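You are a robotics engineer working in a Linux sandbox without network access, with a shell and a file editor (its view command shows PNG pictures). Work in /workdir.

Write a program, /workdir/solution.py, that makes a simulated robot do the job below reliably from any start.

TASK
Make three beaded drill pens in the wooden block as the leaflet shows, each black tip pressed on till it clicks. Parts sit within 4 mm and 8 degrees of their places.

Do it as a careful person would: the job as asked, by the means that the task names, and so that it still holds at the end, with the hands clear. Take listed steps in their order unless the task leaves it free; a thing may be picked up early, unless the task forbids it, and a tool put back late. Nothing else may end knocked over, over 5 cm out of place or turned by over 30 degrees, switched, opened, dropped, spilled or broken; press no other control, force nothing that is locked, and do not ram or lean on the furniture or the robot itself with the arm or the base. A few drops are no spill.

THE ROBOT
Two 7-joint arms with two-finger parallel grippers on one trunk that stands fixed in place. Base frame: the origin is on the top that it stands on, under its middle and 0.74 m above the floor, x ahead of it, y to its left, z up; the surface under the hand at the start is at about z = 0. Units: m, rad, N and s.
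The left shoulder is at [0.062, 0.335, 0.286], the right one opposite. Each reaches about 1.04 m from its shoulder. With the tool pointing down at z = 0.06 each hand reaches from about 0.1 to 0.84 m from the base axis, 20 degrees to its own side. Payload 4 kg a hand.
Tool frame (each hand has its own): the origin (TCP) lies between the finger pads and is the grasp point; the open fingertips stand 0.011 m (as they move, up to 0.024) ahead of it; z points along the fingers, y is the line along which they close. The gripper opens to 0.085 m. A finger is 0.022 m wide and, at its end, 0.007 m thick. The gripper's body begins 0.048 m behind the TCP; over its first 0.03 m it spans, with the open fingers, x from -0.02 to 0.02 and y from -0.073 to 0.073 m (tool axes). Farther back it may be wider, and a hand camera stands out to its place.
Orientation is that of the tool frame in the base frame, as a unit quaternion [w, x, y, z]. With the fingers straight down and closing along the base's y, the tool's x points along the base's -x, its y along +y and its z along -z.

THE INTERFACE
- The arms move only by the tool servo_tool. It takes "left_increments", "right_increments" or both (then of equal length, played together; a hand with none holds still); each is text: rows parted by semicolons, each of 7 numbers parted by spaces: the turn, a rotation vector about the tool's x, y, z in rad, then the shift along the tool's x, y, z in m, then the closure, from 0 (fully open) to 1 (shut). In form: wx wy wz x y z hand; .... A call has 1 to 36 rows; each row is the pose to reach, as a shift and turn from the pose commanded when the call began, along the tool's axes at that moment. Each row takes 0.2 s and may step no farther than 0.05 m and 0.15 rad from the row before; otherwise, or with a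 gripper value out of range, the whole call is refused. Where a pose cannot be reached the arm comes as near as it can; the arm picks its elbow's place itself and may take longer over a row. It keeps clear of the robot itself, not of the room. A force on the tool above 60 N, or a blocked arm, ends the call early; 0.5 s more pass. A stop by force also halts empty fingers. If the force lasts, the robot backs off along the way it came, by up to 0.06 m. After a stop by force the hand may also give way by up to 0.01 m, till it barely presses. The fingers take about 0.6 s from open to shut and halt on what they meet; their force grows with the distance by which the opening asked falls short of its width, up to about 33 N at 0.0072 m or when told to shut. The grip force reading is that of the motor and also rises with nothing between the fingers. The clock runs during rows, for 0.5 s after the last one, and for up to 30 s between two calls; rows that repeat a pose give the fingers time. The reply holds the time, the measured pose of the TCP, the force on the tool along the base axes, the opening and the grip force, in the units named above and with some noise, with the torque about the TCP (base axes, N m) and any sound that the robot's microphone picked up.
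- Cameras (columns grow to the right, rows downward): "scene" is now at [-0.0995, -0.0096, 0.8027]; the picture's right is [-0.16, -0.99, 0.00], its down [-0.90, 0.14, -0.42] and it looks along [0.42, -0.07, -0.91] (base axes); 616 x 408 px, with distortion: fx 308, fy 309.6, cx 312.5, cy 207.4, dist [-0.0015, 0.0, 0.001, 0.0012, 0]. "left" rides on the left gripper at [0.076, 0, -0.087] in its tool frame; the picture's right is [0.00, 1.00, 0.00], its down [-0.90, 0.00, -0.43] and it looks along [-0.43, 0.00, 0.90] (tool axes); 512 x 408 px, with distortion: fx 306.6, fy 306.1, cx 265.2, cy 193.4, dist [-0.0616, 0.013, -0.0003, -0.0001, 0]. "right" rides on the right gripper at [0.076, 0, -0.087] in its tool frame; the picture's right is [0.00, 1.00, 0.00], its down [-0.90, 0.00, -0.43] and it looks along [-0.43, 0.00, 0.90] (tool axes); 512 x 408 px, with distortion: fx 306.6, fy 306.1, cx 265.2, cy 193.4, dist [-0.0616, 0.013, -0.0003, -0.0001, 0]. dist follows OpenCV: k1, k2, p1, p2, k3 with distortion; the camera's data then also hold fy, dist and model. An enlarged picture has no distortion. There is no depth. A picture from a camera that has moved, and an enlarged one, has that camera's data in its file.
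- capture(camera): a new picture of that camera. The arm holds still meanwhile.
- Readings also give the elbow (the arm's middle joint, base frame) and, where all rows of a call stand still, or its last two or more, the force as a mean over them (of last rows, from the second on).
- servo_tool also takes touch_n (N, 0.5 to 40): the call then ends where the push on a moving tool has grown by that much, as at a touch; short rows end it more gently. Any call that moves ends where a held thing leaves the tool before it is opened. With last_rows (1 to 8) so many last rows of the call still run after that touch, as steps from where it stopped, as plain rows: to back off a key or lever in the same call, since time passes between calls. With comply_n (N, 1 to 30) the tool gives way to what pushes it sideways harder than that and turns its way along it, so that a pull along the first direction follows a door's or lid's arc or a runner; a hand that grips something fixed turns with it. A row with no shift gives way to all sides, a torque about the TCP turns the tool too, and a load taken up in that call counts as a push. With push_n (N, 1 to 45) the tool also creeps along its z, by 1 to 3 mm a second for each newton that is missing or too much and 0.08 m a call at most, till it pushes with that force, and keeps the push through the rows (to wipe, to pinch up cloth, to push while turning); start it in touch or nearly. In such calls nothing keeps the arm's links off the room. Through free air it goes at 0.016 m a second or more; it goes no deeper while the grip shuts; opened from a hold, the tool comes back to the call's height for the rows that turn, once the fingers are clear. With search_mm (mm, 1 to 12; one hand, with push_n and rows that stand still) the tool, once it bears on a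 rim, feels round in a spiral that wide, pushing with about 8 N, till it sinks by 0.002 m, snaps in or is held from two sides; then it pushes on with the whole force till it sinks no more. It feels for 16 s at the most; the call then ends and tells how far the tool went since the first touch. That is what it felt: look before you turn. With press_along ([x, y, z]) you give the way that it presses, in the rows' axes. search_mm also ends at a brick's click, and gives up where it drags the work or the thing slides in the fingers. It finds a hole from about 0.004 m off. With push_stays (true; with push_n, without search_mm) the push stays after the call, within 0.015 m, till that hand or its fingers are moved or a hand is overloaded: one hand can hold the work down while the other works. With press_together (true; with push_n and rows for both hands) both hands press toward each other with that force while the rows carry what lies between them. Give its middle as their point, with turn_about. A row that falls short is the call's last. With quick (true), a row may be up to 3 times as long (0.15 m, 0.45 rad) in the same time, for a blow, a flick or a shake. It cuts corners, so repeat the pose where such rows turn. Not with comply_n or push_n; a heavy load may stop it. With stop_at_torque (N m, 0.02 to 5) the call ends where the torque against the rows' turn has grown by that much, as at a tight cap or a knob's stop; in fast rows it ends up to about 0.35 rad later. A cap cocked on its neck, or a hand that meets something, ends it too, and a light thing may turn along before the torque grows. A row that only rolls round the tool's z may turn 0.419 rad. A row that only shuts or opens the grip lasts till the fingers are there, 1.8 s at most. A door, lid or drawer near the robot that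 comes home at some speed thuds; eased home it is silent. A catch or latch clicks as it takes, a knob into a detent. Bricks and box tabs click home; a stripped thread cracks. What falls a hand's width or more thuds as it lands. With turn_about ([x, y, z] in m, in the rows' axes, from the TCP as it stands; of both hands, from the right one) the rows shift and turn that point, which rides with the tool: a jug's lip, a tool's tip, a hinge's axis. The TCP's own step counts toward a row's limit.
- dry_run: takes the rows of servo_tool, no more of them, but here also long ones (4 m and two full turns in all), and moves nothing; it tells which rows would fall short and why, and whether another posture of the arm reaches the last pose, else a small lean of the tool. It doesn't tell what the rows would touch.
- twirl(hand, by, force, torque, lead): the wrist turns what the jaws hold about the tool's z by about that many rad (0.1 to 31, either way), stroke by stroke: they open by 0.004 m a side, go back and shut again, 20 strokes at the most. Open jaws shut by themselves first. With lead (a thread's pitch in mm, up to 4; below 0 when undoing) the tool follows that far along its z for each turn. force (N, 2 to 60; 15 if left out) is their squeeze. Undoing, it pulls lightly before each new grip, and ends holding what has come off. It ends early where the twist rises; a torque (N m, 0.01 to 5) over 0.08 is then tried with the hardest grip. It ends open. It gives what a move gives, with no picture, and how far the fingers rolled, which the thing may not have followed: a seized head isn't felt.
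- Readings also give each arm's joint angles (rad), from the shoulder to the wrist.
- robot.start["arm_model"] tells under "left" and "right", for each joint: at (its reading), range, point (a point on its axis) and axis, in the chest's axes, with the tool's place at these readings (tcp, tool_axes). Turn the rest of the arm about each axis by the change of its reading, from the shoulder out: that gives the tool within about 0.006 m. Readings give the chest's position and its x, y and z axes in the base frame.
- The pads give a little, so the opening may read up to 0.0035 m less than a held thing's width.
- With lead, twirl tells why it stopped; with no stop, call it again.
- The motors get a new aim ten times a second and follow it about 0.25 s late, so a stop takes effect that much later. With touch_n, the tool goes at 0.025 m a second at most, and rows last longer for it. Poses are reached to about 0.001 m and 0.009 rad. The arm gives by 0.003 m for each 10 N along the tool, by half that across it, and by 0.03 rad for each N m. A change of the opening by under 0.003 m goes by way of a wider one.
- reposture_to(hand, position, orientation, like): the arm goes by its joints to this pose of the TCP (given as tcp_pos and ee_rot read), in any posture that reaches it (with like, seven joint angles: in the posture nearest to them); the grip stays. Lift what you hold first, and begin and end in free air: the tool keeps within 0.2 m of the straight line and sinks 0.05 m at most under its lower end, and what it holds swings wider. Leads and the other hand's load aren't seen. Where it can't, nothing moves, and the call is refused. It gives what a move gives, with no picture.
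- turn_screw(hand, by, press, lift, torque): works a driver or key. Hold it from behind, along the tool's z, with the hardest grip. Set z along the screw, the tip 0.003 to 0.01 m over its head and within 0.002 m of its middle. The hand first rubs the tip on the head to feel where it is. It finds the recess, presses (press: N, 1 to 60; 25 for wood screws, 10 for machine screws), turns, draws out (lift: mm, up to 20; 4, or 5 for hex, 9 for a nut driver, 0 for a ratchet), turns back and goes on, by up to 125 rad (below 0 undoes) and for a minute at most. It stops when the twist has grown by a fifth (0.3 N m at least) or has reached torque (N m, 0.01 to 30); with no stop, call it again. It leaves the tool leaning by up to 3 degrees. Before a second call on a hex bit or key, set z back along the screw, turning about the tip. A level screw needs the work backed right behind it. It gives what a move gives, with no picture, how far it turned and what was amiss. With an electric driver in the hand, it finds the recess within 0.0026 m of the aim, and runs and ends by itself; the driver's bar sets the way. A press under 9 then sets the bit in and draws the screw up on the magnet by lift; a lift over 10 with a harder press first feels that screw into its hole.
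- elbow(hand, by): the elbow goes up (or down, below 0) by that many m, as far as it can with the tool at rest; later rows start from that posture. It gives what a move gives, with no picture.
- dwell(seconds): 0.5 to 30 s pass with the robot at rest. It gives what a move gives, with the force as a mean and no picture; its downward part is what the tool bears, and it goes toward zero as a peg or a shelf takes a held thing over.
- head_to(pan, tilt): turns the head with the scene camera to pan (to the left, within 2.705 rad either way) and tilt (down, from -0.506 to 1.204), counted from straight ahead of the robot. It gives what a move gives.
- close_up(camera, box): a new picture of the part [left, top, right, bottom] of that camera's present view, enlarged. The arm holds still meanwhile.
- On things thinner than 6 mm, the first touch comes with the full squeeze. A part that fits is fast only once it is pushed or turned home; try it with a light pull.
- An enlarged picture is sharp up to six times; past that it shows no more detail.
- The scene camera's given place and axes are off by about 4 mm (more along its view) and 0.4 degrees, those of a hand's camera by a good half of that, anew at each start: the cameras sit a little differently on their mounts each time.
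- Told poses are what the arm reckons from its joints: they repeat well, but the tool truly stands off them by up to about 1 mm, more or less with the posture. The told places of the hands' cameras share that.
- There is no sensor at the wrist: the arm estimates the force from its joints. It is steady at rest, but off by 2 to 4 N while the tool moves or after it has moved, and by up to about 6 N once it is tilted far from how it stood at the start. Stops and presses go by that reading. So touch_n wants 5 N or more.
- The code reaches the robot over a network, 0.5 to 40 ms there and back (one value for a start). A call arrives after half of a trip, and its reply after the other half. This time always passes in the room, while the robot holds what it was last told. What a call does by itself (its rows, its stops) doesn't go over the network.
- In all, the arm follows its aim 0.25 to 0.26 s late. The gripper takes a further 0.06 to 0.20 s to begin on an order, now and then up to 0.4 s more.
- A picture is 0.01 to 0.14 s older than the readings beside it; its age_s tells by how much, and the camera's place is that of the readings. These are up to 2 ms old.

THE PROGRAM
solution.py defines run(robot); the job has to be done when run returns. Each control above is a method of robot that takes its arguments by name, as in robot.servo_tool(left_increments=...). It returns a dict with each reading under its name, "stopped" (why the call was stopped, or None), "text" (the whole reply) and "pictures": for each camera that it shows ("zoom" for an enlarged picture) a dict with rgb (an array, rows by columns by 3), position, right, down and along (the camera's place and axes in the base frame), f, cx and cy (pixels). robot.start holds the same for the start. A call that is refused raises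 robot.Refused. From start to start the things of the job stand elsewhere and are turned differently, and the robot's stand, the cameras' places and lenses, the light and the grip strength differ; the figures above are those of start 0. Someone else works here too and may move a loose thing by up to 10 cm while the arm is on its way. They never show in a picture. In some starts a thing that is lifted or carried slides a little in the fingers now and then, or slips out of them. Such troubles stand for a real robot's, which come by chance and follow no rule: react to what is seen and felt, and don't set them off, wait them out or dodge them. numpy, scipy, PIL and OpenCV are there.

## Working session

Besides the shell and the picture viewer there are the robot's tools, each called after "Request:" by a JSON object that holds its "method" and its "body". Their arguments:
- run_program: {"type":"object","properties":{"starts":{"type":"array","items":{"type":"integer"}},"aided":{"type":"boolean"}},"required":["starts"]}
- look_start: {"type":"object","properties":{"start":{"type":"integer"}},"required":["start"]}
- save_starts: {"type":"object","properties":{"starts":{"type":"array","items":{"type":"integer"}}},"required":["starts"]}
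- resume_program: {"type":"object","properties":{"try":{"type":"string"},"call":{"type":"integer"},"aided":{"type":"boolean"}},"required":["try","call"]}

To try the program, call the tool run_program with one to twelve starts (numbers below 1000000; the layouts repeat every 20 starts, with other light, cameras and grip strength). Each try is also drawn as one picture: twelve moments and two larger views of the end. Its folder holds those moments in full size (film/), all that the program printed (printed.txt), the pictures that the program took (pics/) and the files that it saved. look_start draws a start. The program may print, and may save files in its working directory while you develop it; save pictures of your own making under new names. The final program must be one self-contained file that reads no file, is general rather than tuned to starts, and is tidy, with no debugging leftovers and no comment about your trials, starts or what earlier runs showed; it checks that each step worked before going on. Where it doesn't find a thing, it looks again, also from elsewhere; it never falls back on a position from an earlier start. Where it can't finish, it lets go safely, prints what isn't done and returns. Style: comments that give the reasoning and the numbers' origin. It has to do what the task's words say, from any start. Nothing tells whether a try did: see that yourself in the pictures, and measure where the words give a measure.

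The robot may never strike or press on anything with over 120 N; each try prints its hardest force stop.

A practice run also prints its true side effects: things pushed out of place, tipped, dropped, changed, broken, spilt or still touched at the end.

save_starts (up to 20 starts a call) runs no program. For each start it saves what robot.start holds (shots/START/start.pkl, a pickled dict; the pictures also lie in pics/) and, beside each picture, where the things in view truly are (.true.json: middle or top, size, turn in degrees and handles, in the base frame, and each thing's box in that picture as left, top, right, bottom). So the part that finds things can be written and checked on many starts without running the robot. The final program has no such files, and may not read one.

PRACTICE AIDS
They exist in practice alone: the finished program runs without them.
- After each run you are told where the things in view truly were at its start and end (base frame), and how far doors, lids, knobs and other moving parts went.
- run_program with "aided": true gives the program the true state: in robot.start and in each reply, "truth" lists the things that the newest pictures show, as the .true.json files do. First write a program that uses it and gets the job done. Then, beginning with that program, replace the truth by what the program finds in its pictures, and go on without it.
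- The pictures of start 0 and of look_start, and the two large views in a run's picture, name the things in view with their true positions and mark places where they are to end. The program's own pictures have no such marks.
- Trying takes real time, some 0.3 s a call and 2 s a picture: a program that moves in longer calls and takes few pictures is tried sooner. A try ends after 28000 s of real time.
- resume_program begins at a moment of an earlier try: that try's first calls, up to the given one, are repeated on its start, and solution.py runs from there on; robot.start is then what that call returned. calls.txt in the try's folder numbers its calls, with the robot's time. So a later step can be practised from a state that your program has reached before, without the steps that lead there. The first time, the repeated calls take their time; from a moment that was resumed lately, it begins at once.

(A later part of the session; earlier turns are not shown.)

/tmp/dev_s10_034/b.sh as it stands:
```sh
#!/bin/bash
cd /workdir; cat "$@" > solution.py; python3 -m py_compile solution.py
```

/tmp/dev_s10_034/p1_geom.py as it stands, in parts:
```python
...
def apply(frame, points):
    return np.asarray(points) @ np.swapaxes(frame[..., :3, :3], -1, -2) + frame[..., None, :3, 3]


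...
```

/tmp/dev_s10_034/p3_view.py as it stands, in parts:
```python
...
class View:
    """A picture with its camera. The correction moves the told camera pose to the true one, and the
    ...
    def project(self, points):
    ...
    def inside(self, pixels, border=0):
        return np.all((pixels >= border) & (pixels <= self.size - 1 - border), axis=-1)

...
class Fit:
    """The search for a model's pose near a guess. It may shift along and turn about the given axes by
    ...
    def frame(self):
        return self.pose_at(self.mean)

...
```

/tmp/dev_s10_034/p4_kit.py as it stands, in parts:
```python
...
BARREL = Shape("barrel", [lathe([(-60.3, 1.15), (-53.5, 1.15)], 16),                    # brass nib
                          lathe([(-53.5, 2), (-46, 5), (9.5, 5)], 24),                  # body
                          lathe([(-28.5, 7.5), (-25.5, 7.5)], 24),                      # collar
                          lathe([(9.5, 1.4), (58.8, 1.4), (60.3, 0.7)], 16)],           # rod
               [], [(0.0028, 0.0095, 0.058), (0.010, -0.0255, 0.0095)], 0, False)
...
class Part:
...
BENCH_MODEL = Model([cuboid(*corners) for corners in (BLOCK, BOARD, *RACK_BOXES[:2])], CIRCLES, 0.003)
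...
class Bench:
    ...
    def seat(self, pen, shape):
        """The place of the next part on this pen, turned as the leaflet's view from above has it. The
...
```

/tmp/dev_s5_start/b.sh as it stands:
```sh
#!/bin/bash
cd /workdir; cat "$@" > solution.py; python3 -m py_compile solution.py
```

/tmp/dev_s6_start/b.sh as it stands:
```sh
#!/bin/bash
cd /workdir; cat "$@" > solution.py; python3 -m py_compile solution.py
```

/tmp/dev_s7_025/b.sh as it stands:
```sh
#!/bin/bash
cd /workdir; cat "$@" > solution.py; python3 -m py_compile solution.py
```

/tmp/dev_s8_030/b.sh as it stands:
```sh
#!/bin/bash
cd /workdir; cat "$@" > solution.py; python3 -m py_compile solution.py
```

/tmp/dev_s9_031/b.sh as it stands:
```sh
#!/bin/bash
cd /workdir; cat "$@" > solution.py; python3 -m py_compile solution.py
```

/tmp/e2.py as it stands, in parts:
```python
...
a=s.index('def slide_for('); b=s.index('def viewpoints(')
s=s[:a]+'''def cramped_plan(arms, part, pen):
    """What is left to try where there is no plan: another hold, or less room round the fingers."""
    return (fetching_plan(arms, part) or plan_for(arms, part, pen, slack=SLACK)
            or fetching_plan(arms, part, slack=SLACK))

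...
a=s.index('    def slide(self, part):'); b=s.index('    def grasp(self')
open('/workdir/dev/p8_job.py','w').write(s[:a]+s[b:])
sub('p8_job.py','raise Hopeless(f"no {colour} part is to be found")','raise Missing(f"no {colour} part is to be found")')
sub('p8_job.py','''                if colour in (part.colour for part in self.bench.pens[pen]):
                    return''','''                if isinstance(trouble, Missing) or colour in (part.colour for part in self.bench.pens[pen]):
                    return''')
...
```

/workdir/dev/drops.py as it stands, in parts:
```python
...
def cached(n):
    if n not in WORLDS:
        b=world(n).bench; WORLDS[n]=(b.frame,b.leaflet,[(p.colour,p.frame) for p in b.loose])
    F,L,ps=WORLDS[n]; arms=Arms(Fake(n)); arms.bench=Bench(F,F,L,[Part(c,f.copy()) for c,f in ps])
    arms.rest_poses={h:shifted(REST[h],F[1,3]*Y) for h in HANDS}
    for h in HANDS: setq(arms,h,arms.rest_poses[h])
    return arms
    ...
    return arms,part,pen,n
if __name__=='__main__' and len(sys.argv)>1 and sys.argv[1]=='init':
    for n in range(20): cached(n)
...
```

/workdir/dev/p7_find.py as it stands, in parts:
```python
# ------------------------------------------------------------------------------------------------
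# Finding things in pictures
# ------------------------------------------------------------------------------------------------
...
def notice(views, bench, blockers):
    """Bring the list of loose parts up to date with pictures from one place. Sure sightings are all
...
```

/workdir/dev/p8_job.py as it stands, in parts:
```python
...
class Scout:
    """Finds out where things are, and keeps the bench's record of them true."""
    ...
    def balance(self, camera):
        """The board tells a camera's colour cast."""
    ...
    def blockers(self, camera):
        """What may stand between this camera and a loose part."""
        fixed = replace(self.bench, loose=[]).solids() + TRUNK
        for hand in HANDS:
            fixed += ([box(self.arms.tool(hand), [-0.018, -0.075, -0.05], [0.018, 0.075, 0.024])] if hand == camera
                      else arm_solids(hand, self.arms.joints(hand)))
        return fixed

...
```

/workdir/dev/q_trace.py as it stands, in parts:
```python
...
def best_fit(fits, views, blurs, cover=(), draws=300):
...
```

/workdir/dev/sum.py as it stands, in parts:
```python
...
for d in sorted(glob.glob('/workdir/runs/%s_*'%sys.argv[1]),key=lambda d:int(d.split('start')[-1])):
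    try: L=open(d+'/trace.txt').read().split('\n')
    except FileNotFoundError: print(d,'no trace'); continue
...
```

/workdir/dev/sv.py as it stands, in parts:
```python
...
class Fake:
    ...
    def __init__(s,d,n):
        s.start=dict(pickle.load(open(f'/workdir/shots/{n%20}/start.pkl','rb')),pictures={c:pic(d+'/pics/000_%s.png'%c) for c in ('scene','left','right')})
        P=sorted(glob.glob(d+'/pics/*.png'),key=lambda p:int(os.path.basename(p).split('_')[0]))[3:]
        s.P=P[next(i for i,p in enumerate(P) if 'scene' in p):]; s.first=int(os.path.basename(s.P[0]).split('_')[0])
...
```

```bash
cd /workdir && cat > /tmp/v10.py <<'E'
exec(open('/workdir/dev/drops.py').read().replace("__name__=='__main__'","0"))
import re
for s in map(int,sys.argv[1:]):
    d='/workdir/runs/037_start%d'%s; tr=open(d+'/trace.txt').read()
    P=sorted(glob.glob(d+'/pics/*.png'),key=lambda p:int(os.path.basename(p).split('_')[0])); num=lambda p:int(os.path.basename(p).split('_')[0])
    for k,c in enumerate(map(int,re.findall(r'on purpose \(call (\d+)',tr))):
        i=next(i for i,p in enumerate(P) if num(p)>c and 'scene' in p); j=i+1
        while j<len(P) and num(P[j])==num(P[j-1])+1 and 'zoom' in P[j]: j+=1
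        arms=cached(s); b=arms.bench; b.loose=[]
        if k: b.pens[0].append(Part('silver',b.seat(0,BARREL)))
        arms.reply['pictures']={'scene':pic(d+'/pics/000_scene.png'),'left':pic(d+'/pics/000_left.png'),'right':pic(d+'/pics/000_right.png')}
        sc=Scout(arms); sc.balance('scene'); views=[View(pic(p),gains=sc.eyes.gains['scene']) for p in P[i+1:j]]
        showing=[v for v in views if v.inside(v.project(apply(b.frame,BENCH_MODEL.points))).sum()>40]
        fit=best_fit([Fit(BENCH_MODEL,b.frame,[0.006,0.006,0.005,0.007,0.007,0.007])],showing,(0.008,0.004,0.002,0.001),[],500)
        true=b.frame@np.linalg.inv(fit.frame)@views[0].frame
        for v in views: v.frame=true
        t=time.time(); notice(views,b,sc.blockers('scene'))
        f=lambda L:' '.join('%s:%.2f'%((p.position*1000).round().astype(int).tolist(),p.score) for p in L if p.colour=='silver').replace(', ',',')
        print(s,k,f(b.loose),'??',f(b.doubts)[:110],'%.0fs'%(time.time()-t),flush=True)
E
(OMP_NUM_THREADS=1 timeout 230 python /tmp/v10.py 0 2 5 > /tmp/o1 2>&1 &  OMP_NUM_THREADS=1 timeout 230 python /tmp/v10.py 8 4 1 > /tmp/o2 2>&1; wait); cat /tmp/o1 /tmp/o2
```

```text
0 0 [286,215,34]:0.67 [286,275,34]:0.59 [370,157,16]:0.46 ?? [346,148,56]:0.39 [296,220,16]:0.31 [296,282,15]:0.29 [-114,-332,6]:0.27 [332,-398,35]:0.14 65s
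0 1 [286,275,34]:0.58 [296,282,15]:0.29 ?? [-114,-332,6]:0.25 [337,-402,28]:0.13 [363,-52,15]:0.08 [344,-12,56]:0.04 70s
2 0 [236,425,34]:0.63 [236,365,34]:0.57 [357,256,16]:0.42 ?? [244,373,16]:0.27 [240,35,56]:0.05 33s
2 1 [236,425,34]:0.65 [348,125,15]:0.54 ?? [525,288,8]:0.24 [461,-26,8]:0.13 33s
8 0 [286,275,34]:0.59 [286,215,34]:0.55 [372,108,15]:0.44 [347,102,58]:0.43 ?? [295,220,15]:0.22 58s
8 1 [286,275,34]:0.59 [380,-30,15]:0.43 ?? [293,281,17]:0.22 58s
4 0 [286,375,34]:0.60 [286,315,34]:0.53 [371,263,15]:0.46 ?? [295,384,15]:0.23 [501,-139,17]:0.22 [294,322,16]:0.18 44s
4 1 [286,375,34]:0.61 [391,158,30]:0.47 ?? [295,384,15]:0.22 [500,-140,17]:0.20 [509,-143,6]:0.18 [360,146,69]:0.17 [385,166,16]:0.10 37s
```

```bash
cd /workdir && dev/b.sh dev/p[0-8]*.py && python -c "import solution" && awk 'length>120' solution.py; grep -c "_T\[" solution.py; cp solution.py /tmp/solution_038.py; rm -rf /tmp/dev_s10_038; cp -r dev /tmp/dev_s10_038
```

```text
0
```

Request:
{"method": "run_program", "body": {"starts": [120,121,122,123,124,125,126,127,128,129,130,131]}}

```text
start 120: the program ran to its end; ended at 745 s after 617 calls; force stops 0; side effects: none; picture: runs/038_start120/film.png
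truly, at the start (base frame, m): silver pen barrel middle [0.286, 0.275, 0.034], turned 90.0 degrees; lilac pen grip middle [0.086, 0.166, 0.017], turned -54.0 degrees; red bead middle [0.453, -0.026, 0.017], turned -158.0 degrees; orange bead middle [0.401, -0.334, 0.016], turned 102.0 degrees; yellow bead middle [0.188, 0.011, 0.008], turned -10.0 degrees; silver pen barrel middle [0.286, 0.215, 0.034], turned 90.0 degrees; lilac pen grip middle [0.404, 0.202, 0.026], turned 116.0 degrees; green bead middle [0.374, -0.118, 0.017], turned -35.0 degrees; teal bead middle [0.234, -0.224, 0.016], turned 14.0 degrees; blue bead middle [0.452, -0.1, 0.017], turned -24.0 degrees; silver pen barrel middle [0.286, 0.155, 0.034], turned 90.0 degrees; lilac pen grip middle [0.421, 0.355, 0.026], turned 168.0 degrees; purple bead middle [0.143, -0.265, 0.008], turned -125.0 degrees; pink bead middle [0.402, 0.042, 0.016], turned -179.0 degrees; white bead middle [0.424, 0.076, 0.017], turned 164.0 degrees; black placer tip middle [0.379, -0.253, 0.021], turned -96.0 degrees
truly, at the end (base frame, m): silver pen barrel middle [0.316, -0.07, 0.078], turned 36.0 degrees; lilac pen grip middle [0.316, -0.07, 0.069], turned -79.0 degrees; red bead middle [0.316, 0.06, 0.095], turned -151.0 degrees; yellow bead middle [0.316, 0.06, 0.123], turned 31.0 degrees; silver pen barrel middle [0.316, -0.005, 0.078], turned 41.0 degrees; lilac pen grip middle [0.316, -0.005, 0.069], turned 65.0 degrees; green bead middle [0.316, -0.005, 0.095], turned -31.0 degrees; teal bead middle [0.316, -0.005, 0.109], turned 45.0 degrees; blue bead middle [0.316, -0.005, 0.123], turned -58.0 degrees; silver pen barrel middle [0.316, 0.06, 0.078], turned 58.0 degrees; lilac pen grip middle [0.316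, 0.06, 0.069], turned 67.0 degrees; purple bead middle [0.316, -0.069, 0.095], turned -119.0 degrees; pink bead middle [0.316, -0.07, 0.109], turned -180.0 degrees; white bead middle [0.316, -0.069, 0.123], turned 119.0 degrees; black placer tip middle [0.316, 0.06, 0.142], turned -89.0 degrees; black placer tip middle [0.316, -0.005, 0.142], turned -88.0 degrees

start 121: the program ran to its end; ended at 698 s after 590 calls; force stops 0; side effects: none; picture: runs/038_start121/film.png
truly, at the start (base frame, m): silver pen barrel middle [0.236, 0.225, 0.034], turned 90.0 degrees; lilac pen grip middle [0.324, 0.09, 0.026], turned 145.0 degrees; red bead middle [0.138, -0.203, 0.008], turned 95.0 degrees; orange bead middle [0.408, -0.122, 0.016], turned -56.0 degrees; yellow bead middle [0.348, -0.179, 0.017], turned -35.0 degrees; silver pen barrel middle [0.236, 0.165, 0.034], turned 90.0 degrees; lilac pen grip middle [0.396, 0.184, 0.026], turned -58.0 degrees; green bead middle [0.18, -0.013, 0.017], turned 8.0 degrees; teal bead middle [0.355, -0.005, 0.016], turned 23.0 degrees; blue bead middle [0.383, -0.339, 0.017], turned -7.0 degrees; silver pen barrel middle [0.236, 0.105, 0.034], turned 90.0 degrees; lilac pen grip middle [0.371, 0.363, 0.017], turned 164.0 degrees; purple bead middle [0.414, -0.216, 0.017], turned 63.0 degrees; pink bead middle [0.135, -0.245, 0.007], turned -2.0 degrees; white bead middle [0.183, -0.314, 0.017], turned 98.0 degrees; black placer tip middle [0.387, -0.374, 0.021], turned -70.0 degrees
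truly, at the end (base frame, m): silver pen barrel middle [0.265, -0.12, 0.078], turned 38.0 degrees; lilac pen grip middle [0.265, 0.01, 0.069], turned 159.0 degrees; red bead middle [0.265, 0.01, 0.095], turned 90.0 degrees; orange bead middle [0.265, 0.01, 0.109], turned -46.0 degrees; yellow bead middle [0.265, 0.01, 0.123], turned -61.0 degrees; silver pen barrel middle [0.265, -0.055, 0.078], turned 39.0 degrees; lilac pen grip middle [0.265, -0.055, 0.069], turned -57.0 degrees; green bead middle [0.266, -0.055, 0.095], turned 33.0 degrees; blue bead middle [0.266, -0.055, 0.123], turned 30.0 degrees; silver pen barrel middle [0.265, 0.01, 0.078], turned 38.0 degrees; lilac pen grip middle [0.265, -0.12, 0.069], turned -96.0 degrees; purple bead middle [0.264, -0.12, 0.095], turned 31.0 degrees; pink bead middle [0.265, -0.12, 0.109], turned 0.0 degrees; white bead middle [0.265, -0.12, 0.123], turned 89.0 degrees; black placer tip middle [0.265, -0.12, 0.142], turned -91.0 degrees; black placer tip middle [0.265, -0.055, 0.143], turned -90.0 degrees

start 122: the program ran to its end; ended at 932 s after 794 calls; force stops 0; side effects: none; picture: runs/038_start122/film.png
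truly, at the start (base frame, m): silver pen barrel middle [0.236, 0.424, 0.034], turned 90.0 degrees; lilac pen grip middle [0.387, 0.416, 0.026], turned -131.0 degrees; red bead middle [0.383, 0.078, 0.017], turned -165.0 degrees; orange bead middle [0.33, 0.043, 0.016], turned -107.0 degrees; yellow bead middle [0.227, -0.105, 0.017], turned -46.0 degrees; silver pen barrel middle [0.237, 0.364, 0.034], turned 90.0 degrees; lilac pen grip middle [0.368, 0.296, 0.026], turned -59.0 degrees; green bead middle [0.402, 0.027, 0.017], turned 16.0 degrees; teal bead middle [0.409, -0.215, 0.016], turned 97.0 degrees; blue bead middle [0.14, -0.118, 0.008], turned -138.0 degrees; silver pen barrel middle [0.237, 0.304, 0.034], turned 90.0 degrees; lilac pen grip middle [0.328, 0.403, 0.026], turned -90.0 degrees; purple bead middle [0.371, 0.191, 0.017], turned 49.0 degrees; pink bead middle [0.127, 0.271, 0.007], turned 111.0 degrees; white bead middle [0.15, 0.057, 0.008], turned 45.0 degrees; black placer tip middle [0.175, -0.27, 0.012], turned -36.0 degrees
truly, at the end (base frame, m): silver pen barrel middle [0.268, 0.081, 0.078], turned 69.0 degrees; lilac pen grip middle [0.267, 0.211, 0.069], turned -97.0 degrees; orange bead middle [0.267, 0.211, 0.109], turned -90.0 degrees; yellow bead middle [0.267, 0.211, 0.123], turned -31.0 degrees; silver pen barrel middle [0.268, 0.146, 0.078], turned 71.0 degrees; lilac pen grip middle [0.268, 0.146, 0.069], turned -12.0 degrees; teal bead middle [0.268, 0.146, 0.109], turned 136.0 degrees; blue bead middle [0.268, 0.146, 0.123], turned -88.0 degrees; silver pen barrel middle [0.267, 0.211, 0.078], turned 54.0 degrees; lilac pen grip middle [0.269, 0.081, 0.069], turned -151.0 degrees; purple bead middle [0.269,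 0.081, 0.095], turned 62.0 degrees; pink bead middle [0.269, 0.081, 0.109], turned 90.0 degrees; white bead middle [0.269, 0.081, 0.123], turned 29.0 degrees; black placer tip middle [0.268, 0.081, 0.143], turned -88.0 degrees; black placer tip middle [0.267, 0.211, 0.143], turned 91.0 degrees; black placer tip middle [0.268, 0.146, 0.142], turned -90.0 degrees

start 123: the program ran to its end; ended at 958 s after 737 calls; force stops 0; side effects: none; picture: runs/038_start123/film.png
truly, at the start (base frame, m): silver pen barrel middle [0.287, 0.224, 0.034], turned 90.0 degrees; lilac pen grip middle [0.468, 0.362, 0.014], turned 130.0 degrees; red bead middle [0.467, -0.152, 0.017], turned 113.0 degrees; orange bead middle [0.46, 0.094, 0.016], turned -20.0 degrees; yellow bead middle [0.441, -0.087, 0.017], turned -157.0 degrees; silver pen barrel middle [0.287, 0.164, 0.034], turned 90.0 degrees; lilac pen grip middle [0.421, 0.054, 0.026], turned 133.0 degrees; green bead middle [0.234, -0.335, 0.017], turned 48.0 degrees; teal bead middle [0.186, -0.27, 0.007], turned -133.0 degrees; blue bead middle [0.474, -0.046, 0.017], turned 45.0 degrees; silver pen barrel middle [0.287, 0.104, 0.034], turned 90.0 degrees; lilac pen grip middle [0.463, 0.233, 0.026], turned 49.0 degrees; purple bead middle [0.203, -0.137, 0.008], turned 94.0 degrees; pink bead middle [0.354, -0.35, 0.016], turned 148.0 degrees; white bead middle [0.205, -0.201, 0.008], turned 62.0 degrees; black placer tip middle [0.437, -0.421, 0.021], turned 94.0 degrees
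truly, at the end (base frame, m): silver pen barrel middle [0.315, -0.12, 0.078], turned 20.0 degrees; lilac pen grip middle [0.315, -0.12, 0.069], turned 174.0 degrees; red bead middle [0.315, 0.01, 0.095], turned 152.0 degrees; orange bead middle [0.315, 0.01, 0.109], turned -46.0 degrees; yellow bead middle [0.315, 0.01, 0.123], turned -176.0 degrees; silver pen barrel middle [0.315, -0.055, 0.078], turned 35.0 degrees; lilac pen grip middle [0.315, 0.01, 0.069], turned 147.0 degrees; blue bead middle [0.316, -0.056, 0.122], turned 25.0 degrees; silver pen barrel middle [0.315, 0.01, 0.078], turned 20.0 degrees; lilac pen grip middle [0.315, -0.056, 0.069], turned 70.0 degrees; purple bead middle [0.314, -0.12, 0.095], turned -57.0 degrees; pink bead middle [0.315, -0.12, 0.109], turned -180.0 degrees; white bead middle [0.315, -0.12, 0.123], turned 90.0 degrees; black placer tip middle [0.315, 0.01, 0.143], turned 89.0 degrees; black placer tip middle [0.315, -0.055, 0.142], turned -89.0 degrees; black placer tip middle [0.315, -0.12, 0.143], turned 90.0 degrees

start 124: the program ran to its end; ended at 822 s after 696 calls; force stops 0; side effects: none; picture: runs/038_start124/film.png
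truly, at the start (base frame, m): silver pen barrel middle [0.286, 0.375, 0.034], turned 90.0 degrees; lilac pen grip middle [0.164, 0.249, 0.017], turned -175.0 degrees; red bead middle [0.386, -0.241, 0.017], turned -155.0 degrees; orange bead middle [0.47, 0.244, 0.016], turned -74.0 degrees; yellow bead middle [0.293, -0.244, 0.017], turned 155.0 degrees; silver pen barrel middle [0.286, 0.315, 0.034], turned 90.0 degrees; lilac pen grip middle [0.474, 0.287, 0.026], turned -52.0 degrees; green bead middle [0.448, -0.318, 0.008], turned -150.0 degrees; teal bead middle [0.354, -0.319, 0.007], turned -140.0 degrees; blue bead middle [0.461, -0.026, 0.017], turned -16.0 degrees; silver pen barrel middle [0.286, 0.255, 0.034], turned 90.0 degrees; lilac pen grip middle [0.407, 0.414, 0.026], turned -132.0 degrees; purple bead middle [0.192, -0.137, 0.008], turned 90.0 degrees; pink bead middle [0.459, -0.16, 0.016], turned 96.0 degrees; white bead middle [0.41, 0.064, 0.017], turned 96.0 degrees; black placer tip middle [0.347, -0.136, 0.021], turned -139.0 degrees
truly, at the end (base frame, m): silver pen barrel middle [0.315, 0.03, 0.078], turned 36.0 degrees; lilac pen grip middle [0.315, 0.095, 0.069], turned 178.0 degrees; orange bead middle [0.316, 0.16, 0.109], turned -89.0 degrees; yellow bead middle [0.316, 0.16, 0.123], turned -120.0 degrees; silver pen barrel middle [0.315, 0.095, 0.078], turned 36.0 degrees; lilac pen grip middle [0.315, 0.03, 0.069], turned -68.0 degrees; blue bead middle [0.315, 0.095, 0.123], turned 1.0 degrees; silver pen barrel middle [0.315, 0.16, 0.078], turned 20.0 degrees; lilac pen grip middle [0.315, 0.16, 0.069], turned 153.0 degrees; purple bead middle [0.315, 0.029, 0.095], turned 59.0 degrees; pink bead middle [0.315, 0.029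, 0.109], turned 90.0 degrees; white bead middle [0.315, 0.029, 0.123], turned 90.0 degrees; black placer tip middle [0.315, 0.16, 0.142], turned -90.0 degrees; black placer tip middle [0.315, 0.03, 0.143], turned 90.0 degrees; black placer tip middle [0.315, 0.095, 0.142], turned 90.0 degrees; pink t-shirt middle [0.314, 0.635, 0.036], its own corners (two of the hem, then the upper outer ends) [[0.307, 0.699, 0.005], [0.294, 0.667, 0.006], [0.332, 0.557, 0.005], [0.282, 0.713, 0.006]], the middle of its top edge [0.346, 0.695, 0.037], 20% lying open

start 125: the program ran to its end; ended at 745 s after 637 calls; force stops 0; side effects: none; picture: runs/038_start125/film.png
truly, at the start (base frame, m): silver pen barrel middle [0.286, 0.274, 0.034], turned 90.0 degrees; lilac pen grip middle [0.383, 0.331, 0.026], turned 179.0 degrees; red bead middle [0.227, -0.34, 0.017], turned 167.0 degrees; orange bead middle [0.305, -0.288, 0.016], turned -172.0 degrees; yellow bead middle [0.36, -0.282, 0.017], turned 101.0 degrees; silver pen barrel middle [0.286, 0.214, 0.034], turned 90.0 degrees; lilac pen grip middle [0.384, 0.148, 0.026], turned 90.0 degrees; green bead middle [0.206, -0.028, 0.008], turned -139.0 degrees; teal bead middle [0.207, -0.234, 0.009], turned -133.0 degrees; blue bead middle [0.213, -0.42, 0.008], turned -12.0 degrees; silver pen barrel middle [0.287, 0.154, 0.034], turned 90.0 degrees; lilac pen grip middle [0.452, 0.198, 0.026], turned 118.0 degrees; purple bead middle [0.442, 0.046, 0.017], turned -168.0 degrees; pink bead middle [0.44, -0.146, 0.016], turned 138.0 degrees; white bead middle [0.471, -0.216, 0.017], turned 160.0 degrees; black placer tip middle [0.43, -0.372, 0.021], turned 18.0 degrees
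truly, at the end (base frame, m): silver pen barrel middle [0.315, -0.07, 0.078], turned 7.0 degrees; lilac pen grip middle [0.314, 0.06, 0.069], turned -167.0 degrees; red bead middle [0.315, 0.061, 0.095], turned -148.0 degrees; orange bead middle [0.315, 0.06, 0.109], turned -134.0 degrees; yellow bead middle [0.315, 0.06, 0.123], turned 149.0 degrees; silver pen barrel middle [0.315, -0.005, 0.078], turned 36.0 degrees; lilac pen grip middle [0.315, -0.005, 0.069], turned 109.0 degrees; green bead middle [0.315, -0.005, 0.095], turned -120.0 degrees; teal bead middle [0.315, -0.005, 0.109], turned -137.0 degrees; blue bead middle [0.315, -0.005, 0.123], turned -30.0 degrees; silver pen barrel middle [0.315, 0.06, 0.078], turned 36.0 degrees; lilac pen grip middle [0.315, -0.07, 0.069], turned 41.0 degrees; purple bead middle [0.316, -0.07, 0.095], turned 176.0 degrees; pink bead middle [0.315, -0.07, 0.109], turned 134.0 degrees; white bead middle [0.316, -0.07, 0.123], turned -150.0 degrees; black placer tip middle [0.315, -0.005, 0.143], turned 89.0 degrees

start 126: the program ran to its end; ended at 884 s after 718 calls; force stops 0; side effects: none; picture: runs/038_start126/film.png
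truly, at the start (base frame, m): silver pen barrel middle [0.236, 0.424, 0.034], turned 90.0 degrees; lilac pen grip middle [0.397, 0.372, 0.026], turned 121.0 degrees; red bead middle [0.258, -0.265, 0.008], turned 80.0 degrees; orange bead middle [0.23, -0.045, 0.016], turned 91.0 degrees; yellow bead middle [0.108, 0.134, 0.008], turned 102.0 degrees; silver pen barrel middle [0.237, 0.364, 0.034], turned 90.0 degrees; lilac pen grip middle [0.386, 0.315, 0.026], turned -56.0 degrees; green bead middle [0.386, -0.235, 0.017], turned 99.0 degrees; teal bead middle [0.398, -0.057, 0.016], turned -40.0 degrees; blue bead middle [0.153, -0.07, 0.008], turned 118.0 degrees; silver pen barrel middle [0.237, 0.304, 0.034], turned 90.0 degrees; purple bead middle [0.27, -0.114, 0.017], turned -34.0 degrees; pink bead middle [0.355, 0.246, 0.016], turned 47.0 degrees; white bead middle [0.36, 0.187, 0.017], turned 141.0 degrees; black placer tip middle [0.408, -0.133, 0.021], turned 116.0 degrees; black placer tip middle [0.084, -0.235, 0.012], turned 112.0 degrees
truly, at the end (base frame, m): lilac pen grip middle [0.264, 0.143, 0.069], turned 150.0 degrees; lilac pen grip middle [0.264, 0.209, 0.069], turned -27.0 degrees; silver pen barrel middle [0.264, 0.209, 0.078], turned 51.0 degrees; lilac pen grip middle [0.265, 0.079, 0.069], turned 157.0 degrees; purple bead middle [0.265, 0.079, 0.095], turned -33.0 degrees; pink bead middle [0.265, 0.079, 0.109], turned 89.0 degrees; white bead middle [0.265, 0.079, 0.123], turned 150.0 degrees; black placer tip middle [0.264, 0.209, 0.142], turned 90.0 degrees; black placer tip middle [0.264, 0.079, 0.142], turned 88.0 degrees; black placer tip middle [0.264, 0.144, 0.142], turned -91.0 degrees; pink t-shirt middle [0.264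, 0.685, 0.036], its own corners (two of the hem, then the upper outer ends) [[0.257, 0.749, 0.005], [0.244, 0.717, 0.006], [0.283, 0.607, 0.005], [0.232, 0.763, 0.006]], the middle of its top edge [0.296, 0.744, 0.037], 20% lying open; white washing basket middle [0.365, 0.69, 0.03], turned -90.0 degrees; yellow t-shirt middle [0.508, 0.685, 0.036], its own corners (two of the hem, then the upper outer ends) [[0.501, 0.749, 0.005], [0.488, 0.717, 0.006], [0.527, 0.607, 0.005], [0.476, 0.763, 0.006]], the middle of its top edge [0.54, 0.744, 0.037], 20% lying open
Pen 2, green bead: the fingers shut on 8 mm, not on the part.

start 127: the program ran to its end; ended at 804 s after 681 calls; force stops 0; side effects: none; picture: runs/038_start127/film.png
truly, at the start (base frame, m): silver pen barrel middle [0.286, 0.325, 0.034], turned 90.0 degrees; lilac pen grip middle [0.205, 0.413, 0.017], turned 160.0 degrees; red bead middle [0.369, -0.35, 0.017], turned -108.0 degrees; orange bead middle [0.224, -0.132, 0.016], turned -71.0 degrees; yellow bead middle [0.177, -0.035, 0.008], turned 49.0 degrees; silver pen barrel middle [0.286, 0.265, 0.034], turned 90.0 degrees; lilac pen grip middle [0.473, 0.384, 0.026], turned 25.0 degrees; green bead middle [0.23, -0.064, 0.017], turned -5.0 degrees; teal bead middle [0.106, 0.153, 0.007], turned -10.0 degrees; blue bead middle [0.034, -0.159, 0.008], turned 17.0 degrees; silver pen barrel middle [0.286, 0.205, 0.034], turned 90.0 degrees; lilac pen grip middle [0.244, 0.36, 0.026], turned -119.0 degrees; purple bead middle [0.47, -0.047, 0.017], turned -77.0 degrees; pink bead middle [0.102, -0.081, 0.007], turned 138.0 degrees; white bead middle [0.189, -0.083, 0.008], turned -3.0 degrees; black placer tip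 middle [0.231, -0.026, 0.021], turned 28.0 degrees
truly, at the end (base frame, m): lilac pen grip middle [0.315, 0.045, 0.069], turned 149.0 degrees; orange bead middle [0.315, 0.11, 0.109], turned -45.0 degrees; yellow bead middle [0.315, 0.11, 0.123], turned 57.0 degrees; lilac pen grip middle [0.315, -0.019, 0.069], turned -92.0 degrees; teal bead middle [0.315, 0.045, 0.109], turned -44.0 degrees; blue bead middle [0.315, 0.045, 0.123], turned 87.0 degrees; lilac pen grip middle [0.315, 0.111, 0.069], turned -112.0 degrees; purple bead middle [0.316, -0.019, 0.095], turned -90.0 degrees; pink bead middle [0.315, -0.019, 0.109], turned 180.0 degrees; white bead middle [0.316, -0.019, 0.123], turned 33.0 degrees; black placer tip middle [0.315, 0.11, 0.142], turned 90.0 degrees; black placer tip middle [0.315, -0.02, 0.143], turned 91.0 degrees; black placer tip middle [0.315, 0.045, 0.143], turned 90.0 degrees; pink t-shirt middle [0.314, 0.585, 0.036], its own corners (two of the hem, then the upper outer ends) [[0.307, 0.649, 0.005], [0.294, 0.617, 0.006], [0.332, 0.507, 0.005], [0.282, 0.663, 0.006]], the middle of its top edge [0.346, 0.645, 0.037], 20% lying open; white washing basket middle [0.415, 0.59, 0.03], turned -90.0 degrees; yellow t-shirt middle [0.558, 0.585, 0.036], its own corners (two of the hem, then the upper outer ends) [[0.551, 0.649, 0.005], [0.538, 0.617, 0.006], [0.576, 0.507, 0.005], [0.526, 0.663, 0.006]], the middle of its top edge [0.59, 0.645, 0.037], 20% lying open

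start 128: the program ran to its end; ended at 740 s after 629 calls; force stops 0; side effects: none; picture: runs/038_start128/film.png
truly, at the start (base frame, m): silver pen barrel middle [0.286, 0.275, 0.034], turned 90.0 degrees; lilac pen grip middle [0.222, 0.377, 0.026], turned -143.0 degrees; red bead middle [0.47, -0.125, 0.017], turned -43.0 degrees; orange bead middle [0.218, -0.254, 0.016], turned 8.0 degrees; yellow bead middle [0.406, -0.065, 0.017], turned -10.0 degrees; silver pen barrel middle [0.286, 0.215, 0.034], turned 90.0 degrees; lilac pen grip middle [0.233, 0.339, 0.026], turned 23.0 degrees; green bead middle [0.465, -0.323, 0.017], turned 80.0 degrees; teal bead middle [0.439, -0.211, 0.016], turned 65.0 degrees; blue bead middle [0.335, -0.158, 0.017], turned 132.0 degrees; silver pen barrel middle [0.286, 0.155, 0.034], turned 90.0 degrees; lilac pen grip middle [0.495, 0.11, 0.008], turned 102.0 degrees; purple bead middle [0.364, -0.311, 0.017], turned 14.0 degrees; pink bead middle [0.15, -0.227, 0.007], turned 54.0 degrees; white bead middle [0.404, -0.005, 0.017], turned 2.0 degrees; black placer tip middle [0.119, -0.041, 0.012], turned -17.0 degrees
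truly, at the end (base frame, m): silver pen barrel middle [0.316, -0.071, 0.078], turned 52.0 degrees; lilac pen grip middle [0.316, 0.059, 0.069], turned -139.0 degrees; red bead middle [0.316, 0.059, 0.095], turned 1.0 degrees; orange bead middle [0.316, 0.059, 0.109], turned 45.0 degrees; yellow bead middle [0.316, 0.059, 0.123], turned -29.0 degrees; silver pen barrel middle [0.316, -0.006, 0.078], turned 24.0 degrees; lilac pen grip middle [0.315, -0.006, 0.069], turned 22.0 degrees; green bead middle [0.316, -0.006, 0.095], turned 122.0 degrees; teal bead middle [0.315, -0.006, 0.109], turned 89.0 degrees; blue bead middle [0.315, -0.006, 0.123], turned 118.0 degrees; silver pen barrel middle [0.316, 0.059, 0.078], turned 35.0 degrees; lilac pen grip middle [0.316, -0.071, 0.069], turned 83.0 degrees; purple bead middle [0.316, -0.071, 0.095], turned -30.0 degrees; pink bead middle [0.316, -0.071, 0.109], turned 89.0 degrees; white bead middle [0.316, -0.071, 0.123], turned 0.0 degrees; black placer tip middle [0.316, -0.006, 0.143], turned 90.0 degrees

start 129: the program ran to its end; ended at 738 s after 640 calls; force stops 0; side effects: none; picture: runs/038_start129/film.png
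truly, at the start (base frame, m): silver pen barrel middle [0.286, 0.275, 0.034], turned 90.0 degrees; lilac pen grip middle [0.08, 0.088, 0.017], turned 4.0 degrees; red bead middle [0.403, -0.085, 0.017], turned 68.0 degrees; orange bead middle [0.417, -0.198, 0.016], turned -108.0 degrees; yellow bead middle [0.455, -0.258, 0.017], turned 90.0 degrees; silver pen barrel middle [0.286, 0.215, 0.034], turned 90.0 degrees; lilac pen grip middle [0.336, 0.412, 0.016], turned 119.0 degrees; green bead middle [0.448, -0.006, 0.017], turned -169.0 degrees; teal bead middle [0.505, -0.07, 0.007], turned -28.0 degrees; blue bead middle [0.267, -0.264, 0.017], turned -86.0 degrees; silver pen barrel middle [0.286, 0.155, 0.034], turned 90.0 degrees; lilac pen grip middle [0.135, 0.156, 0.017], turned 38.0 degrees; purple bead middle [0.295, -0.377, 0.017], turned -90.0 degrees; pink bead middle [0.186, -0.083, 0.007], turned 161.0 degrees; white bead middle [0.489, -0.025, 0.008], turned -78.0 degrees; black placer tip middle [0.413, -0.363, 0.021], turned -85.0 degrees
truly, at the end (base frame, m): lilac pen grip middle [0.315, 0.06, 0.069], turned -57.0 degrees; lilac pen grip middle [0.315, -0.069, 0.069], turned 41.0 degrees; lilac pen grip middle [0.315, -0.004, 0.069], turned 37.0 degrees; purple bead middle [0.315, -0.069, 0.095], turned -122.0 degrees; pink bead middle [0.315, -0.069, 0.109], turned -180.0 degrees; white bead middle [0.315, -0.07, 0.123], turned -86.0 degrees; black placer tip middle [0.315, -0.07, 0.143], turned -88.0 degrees; black placer tip middle [0.315, 0.06, 0.143], turned -91.0 degrees; black placer tip middle [0.315, -0.005, 0.142], turned 92.0 degrees; pink t-shirt middle [0.314, 0.535, 0.036], its own corners (two of the hem, then the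 upper outer ends) [[0.307, 0.599, 0.005], [0.294, 0.567, 0.006], [0.332, 0.457, 0.005], [0.282, 0.613, 0.006]], the middle of its top edge [0.346, 0.595, 0.037], 20% lying open; white washing basket middle [0.415, 0.54, 0.03], turned -90.0 degrees; yellow t-shirt middle [0.558, 0.535, 0.036], its own corners (two of the hem, then the upper outer ends) [[0.551, 0.599, 0.005], [0.538, 0.567, 0.006], [0.576, 0.457, 0.005], [0.526, 0.613, 0.006]], the middle of its top edge [0.59, 0.595, 0.037], 20% lying open

start 130: the program ran to its end; ended at 808 s after 676 calls; force stops 0; side effects: none; picture: runs/038_start130/film.png
truly, at the start (base frame, m): silver pen barrel middle [0.286, 0.275, 0.034], turned 90.0 degrees; lilac pen grip middle [0.474, 0.405, 0.017], turned 68.0 degrees; red bead middle [0.276, -0.415, 0.008], turned -28.0 degrees; orange bead middle [0.381, 0.131, 0.016], turned -20.0 degrees; yellow bead middle [0.338, -0.378, 0.017], turned -179.0 degrees; silver pen barrel middle [0.286, 0.215, 0.034], turned 90.0 degrees; lilac pen grip middle [0.219, 0.084, 0.026], turned -86.0 degrees; green bead middle [0.179, -0.245, 0.008], turned -132.0 degrees; teal bead middle [0.237, -0.295, 0.016], turned -161.0 degrees; blue bead middle [0.168, -0.101, 0.008], turned -167.0 degrees; silver pen barrel middle [0.286, 0.155, 0.034], turned 90.0 degrees; lilac pen grip middle [0.447, 0.323, 0.026], turned -88.0 degrees; purple bead middle [0.217, -0.052, 0.017], turned -131.0 degrees; pink bead middle [0.365, -0.308, 0.016], turned -23.0 degrees; white bead middle [0.388, -0.043, 0.017], turned 174.0 degrees; black placer tip middle [0.449, -0.35, 0.021], turned 101.0 degrees
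truly, at the end (base frame, m): silver pen barrel middle [0.315, -0.07, 0.078], turned 8.0 degrees; lilac pen grip middle [0.315, -0.005, 0.069], turned 68.0 degrees; yellow bead middle [0.315, 0.061, 0.123], turned 153.0 degrees; silver pen barrel middle [0.315, -0.005, 0.078], turned 39.0 degrees; lilac pen grip middle [0.315, 0.06, 0.069], turned -87.0 degrees; green bead middle [0.315, -0.005, 0.095], turned -118.0 degrees; blue bead middle [0.316, -0.005, 0.123], turned -150.0 degrees; silver pen barrel middle [0.315, 0.06, 0.078], turned 40.0 degrees; lilac pen grip middle [0.314, -0.07, 0.069], turned 164.0 degrees; purple bead middle [0.314, -0.069, 0.095], turned -33.0 degrees; pink bead middle [0.315, -0.069, 0.109], turned 45.0 degrees; white bead middle [0.315, -0.069, 0.123], turned 153.0 degrees; black placer tip middle [0.315, -0.005, 0.142], turned 88.0 degrees; black placer tip middle [0.315, 0.06, 0.143], turned 91.0 degrees; black placer tip middle [0.315, -0.07, 0.142], turned 91.0 degrees; pink t-shirt middle [0.314, 0.535, 0.036], its own corners (two of the hem, then the upper outer ends) [[0.307, 0.599, 0.005], [0.294, 0.567, 0.006], [0.332, 0.457, 0.005], [0.282, 0.613, 0.006]], the middle of its top edge [0.346, 0.595, 0.037], 20% lying open
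Pen 1, red bead: the left arm didn't arrive: stopped in row 8 (left hand): the held thing left the tool; the commanded pose is now the measured one.
Pen 3, purple bead: the left arm didn't arrive: stopped in row 1 (left hand): the held thing left the tool; the commanded pose is now the measured one.

start 131: the program ran to its end; ended at 693 s after 611 calls; force stops 0; side effects: none; picture: runs/038_start131/film.png
truly, at the start (base frame, m): silver pen barrel middle [0.286, 0.325, 0.034], turned 90.0 degrees; lilac pen grip middle [0.095, 0.118, 0.017], turned 51.0 degrees; red bead middle [0.455, -0.144, 0.017], turned -64.0 degrees; orange bead middle [0.407, -0.343, 0.016], turned 2.0 degrees; yellow bead middle [0.37, 0.06, 0.017], turned -3.0 degrees; silver pen barrel middle [0.286, 0.265, 0.034], turned 90.0 degrees; lilac pen grip middle [0.39, 0.129, 0.026], turned -7.0 degrees; green bead middle [0.414, -0.01, 0.017], turned -99.0 degrees; teal bead middle [0.227, 0.001, 0.016], turned -36.0 degrees; blue bead middle [0.398, -0.099, 0.017], turned -128.0 degrees; silver pen barrel middle [0.286, 0.205, 0.034], turned 90.0 degrees; lilac pen grip middle [0.243, 0.367, 0.026], turned -1.0 degrees; purple bead middle [0.468, -0.028, 0.017], turned -134.0 degrees; pink bead middle [0.313, -0.335, 0.016], turned 78.0 degrees; white bead middle [0.366, -0.134, 0.017], turned -105.0 degrees; black placer tip middle [0.33, -0.111, 0.021], turned 123.0 degrees
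truly, at the end (base frame, m): silver pen barrel middle [0.315, -0.02, 0.078], turned 21.0 degrees; lilac pen grip middle [0.315, -0.02, 0.069], turned -9.0 degrees; red bead middle [0.315, 0.11, 0.095], turned 4.0 degrees; orange bead middle [0.315, 0.109, 0.109], turned 90.0 degrees; yellow bead middle [0.315, 0.109, 0.123], turned 0.0 degrees; silver pen barrel middle [0.315, 0.045, 0.078], turned 40.0 degrees; lilac pen grip middle [0.315, 0.044, 0.069], turned -22.0 degrees; green bead middle [0.315, 0.045, 0.095], turned -92.0 degrees; teal bead middle [0.314, 0.045, 0.109], turned -45.0 degrees; blue bead middle [0.314, 0.045, 0.123], turned -117.0 degrees; silver pen barrel middle [0.315, 0.11, 0.078], turned 38.0 degrees; lilac pen grip middle [0.315, 0.11, 0.069], turned 7.0 degrees; purple bead middle [0.315, -0.02, 0.095], turned -117.0 degrees; pink bead middle [0.315, -0.02, 0.109], turned 90.0 degrees; white bead middle [0.315, -0.02, 0.123], turned -91.0 degrees; black placer tip middle [0.315, -0.02, 0.143], turned 90.0 degrees
```

```bash
cd /workdir; cmp solution.py /tmp/solution_038.py && echo same; ls runs | tail -20; ls runs/038_start120; ls runs/038_start120/film; cat dev/mont.py
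```

```text
same
035_start106
036_start102
037_start0
037_start1
037_start2
037_start4
037_start5
037_start8
038_start120
038_start121
038_start122
038_start123
038_start124
038_start125
038_start126
038_start127
038_start128
038_start129
038_start130
038_start131
calls.txt
film
film.png
pics
printed.txt
solution.py
00_0s.png
01_28s.png
02_82s.png
03_108s.png
04_138s.png
05_173s.png
06_241s.png
07_310s.png
08_384s.png
09_478s.png
10_656s.png
11_745s.png
import sys,glob
from PIL import Image, ImageDraw
def mont(files,cols=3,w=512,out='/tmp/a.png'):
    ims=[Image.open(f).convert('RGB') for f in files]
    h=int(w*0.8)
    W=Image.new('RGB',(w*cols,h*((len(ims)+cols-1)//cols)))
    for i,(im,f) in enumerate(zip(ims,files)):
        s=min(w/im.width,h/im.height); im=im.resize((int(im.width*s),int(im.height*s)),Image.LANCZOS)
        ImageDraw.Draw(im).text((3,3),f.split('/')[-1][:-4],fill=(255,0,0))
        W.paste(im,((i%cols)*w,(i//cols)*h))
    W.save(out)
if __name__=='__main__':
    run=sorted(glob.glob('/workdir/runs/%s*'%sys.argv[1]))[-1]
    cols=int(sys.argv[2]); w=int(sys.argv[3])
    fs=[]
    for a in sys.argv[4:]:
        if a=='all': fs+=sorted(glob.glob(run+'/pics/*.png'))[3:]
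        elif '-' in a and a[0].isdigit():
            lo,hi=map(int,a.split('-')); fs+=[f for f in sorted(glob.glob(run+'/pics/*.png'),key=lambda f:int(f.split('/')[-1].split('_')[0])) if lo<=int(f.split('/')[-1].split('_')[0])<=hi]
        elif a.isdigit(): fs+=sorted(glob.glob(run+'/pics/%03d_*.png'%int(a)))
        else: fs+=sorted(glob.glob(run+'/'+a))
    mont(fs,cols,w)
```

View /workdir/runs/038_start120/film.png

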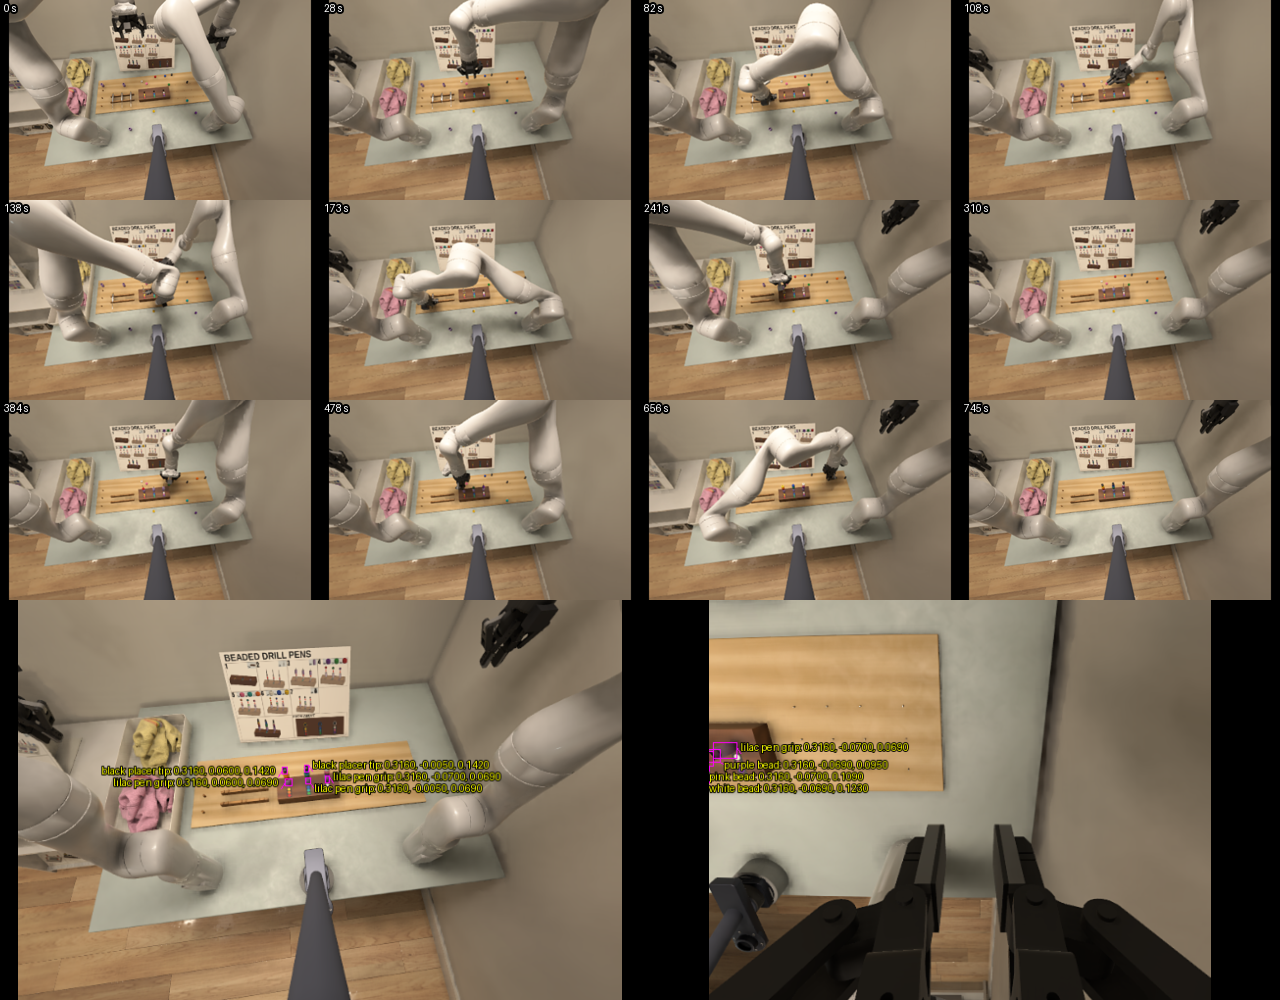

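```bash
cd /workdir; cat runs/038_start120/printed.txt; ls runs/038_start120/pics | tail -20; tail -30 runs/038_start120/calls.txt | cut -c1-200; python -c "
from PIL import Image
print(Image.open('runs/038_start120/film.png').size, Image.open('runs/038_start120/film/11_745s.png').size)"
```

```text
582_zoom.json
582_zoom.png
594_zoom.json
594_zoom.png
600_zoom.json
600_zoom.png
614_zoom.json
614_zoom.png
615_zoom.json
615_zoom.png
627_zoom.json
627_zoom.png
635_zoom.json
635_zoom.png
649_zoom.json
649_zoom.png
650_zoom.json
650_zoom.png
662_zoom.json
662_zoom.png
588 715.6 s servo_tool
589 715.6 s close_up
590 717.7 s servo_tool
591 720.2 s servo_tool
592 720.9 s servo_tool
593 721.6 s servo_tool
594 722.3 s servo_tool
595 723.4 s servo_tool
596 724.7 s servo_tool
597 724.8 s dry_run
598 727.0 s servo_tool
599 727.7 s servo_tool
600 728.4 s servo_tool
601 729.1 s servo_tool
602 729.1 s close_up
603 729.6 s close_up
604 730.8 s servo_tool
605 731.5 s servo_tool
606 732.2 s servo_tool
607 732.9 s servo_tool
608 734.8 s servo_tool
609 735.5 s servo_tool
610 736.2 s servo_tool
611 736.9 s servo_tool
612 738.4 s servo_tool
613 739.9 s servo_tool
614 740.6 s servo_tool
615 740.7 s close_up
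616 741.3 s dry_run
617 744.8 s servo_tool
(1280, 1000) (640, 400)
```

```bash
cd /workdir; python - <<'E'
import glob
from PIL import Image, ImageDraw
W=Image.new('RGB',(4*480,3*384))
for i,s in enumerate(range(120,132)):
    fs=sorted(glob.glob(f'runs/038_start{s}/pics/*.png'),key=lambda f:int(f.split('/')[-1].split('_')[0]))
    im=Image.open(fs[-1]).convert('RGB'); sc=min(480/im.width,384/im.height)
    im=im.resize((int(im.width*sc),int(im.height*sc)),Image.LANCZOS)
    ImageDraw.Draw(im).text((3,3),f'{s} '+fs[-1].split('/')[-1],fill=(255,0,0))
    W.paste(im,((i%4)*480,(i//4)*384))
W.save('/tmp/a.png')
W=Image.new('RGB',(3*640,4*320))
for i,s in enumerate(range(120,132)):
    f=sorted(glob.glob(f'runs/038_start{s}/film/*.png'))[-1]
    im=Image.open(f).convert('RGB')
    print(s,f,im.size)
    im=im.crop((160,110,480,270)).resize((640,320),Image.LANCZOS)
    ImageDraw.Draw(im).text((3,3),f'{s}',fill=(255,0,0))
    W.paste(im,((i%3)*640,(i//3)*320))
W.save('/tmp/b.png')
E
```

```text
120 runs/038_start120/film/11_745s.png (640, 400)
121 runs/038_start121/film/11_698s.png (640, 400)
122 runs/038_start122/film/11_932s.png (640, 400)
123 runs/038_start123/film/11_958s.png (640, 400)
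124 runs/038_start124/film/11_822s.png (640, 400)
125 runs/038_start125/film/11_745s.png (640, 400)
126 runs/038_start126/film/11_884s.png (640, 400)
127 runs/038_start127/film/11_804s.png (640, 400)
128 runs/038_start128/film/11_740s.png (640, 400)
129 runs/038_start129/film/11_738s.png (640, 400)
130 runs/038_start130/film/11_808s.png (640, 400)
131 runs/038_start131/film/11_693s.png (640, 400)
```

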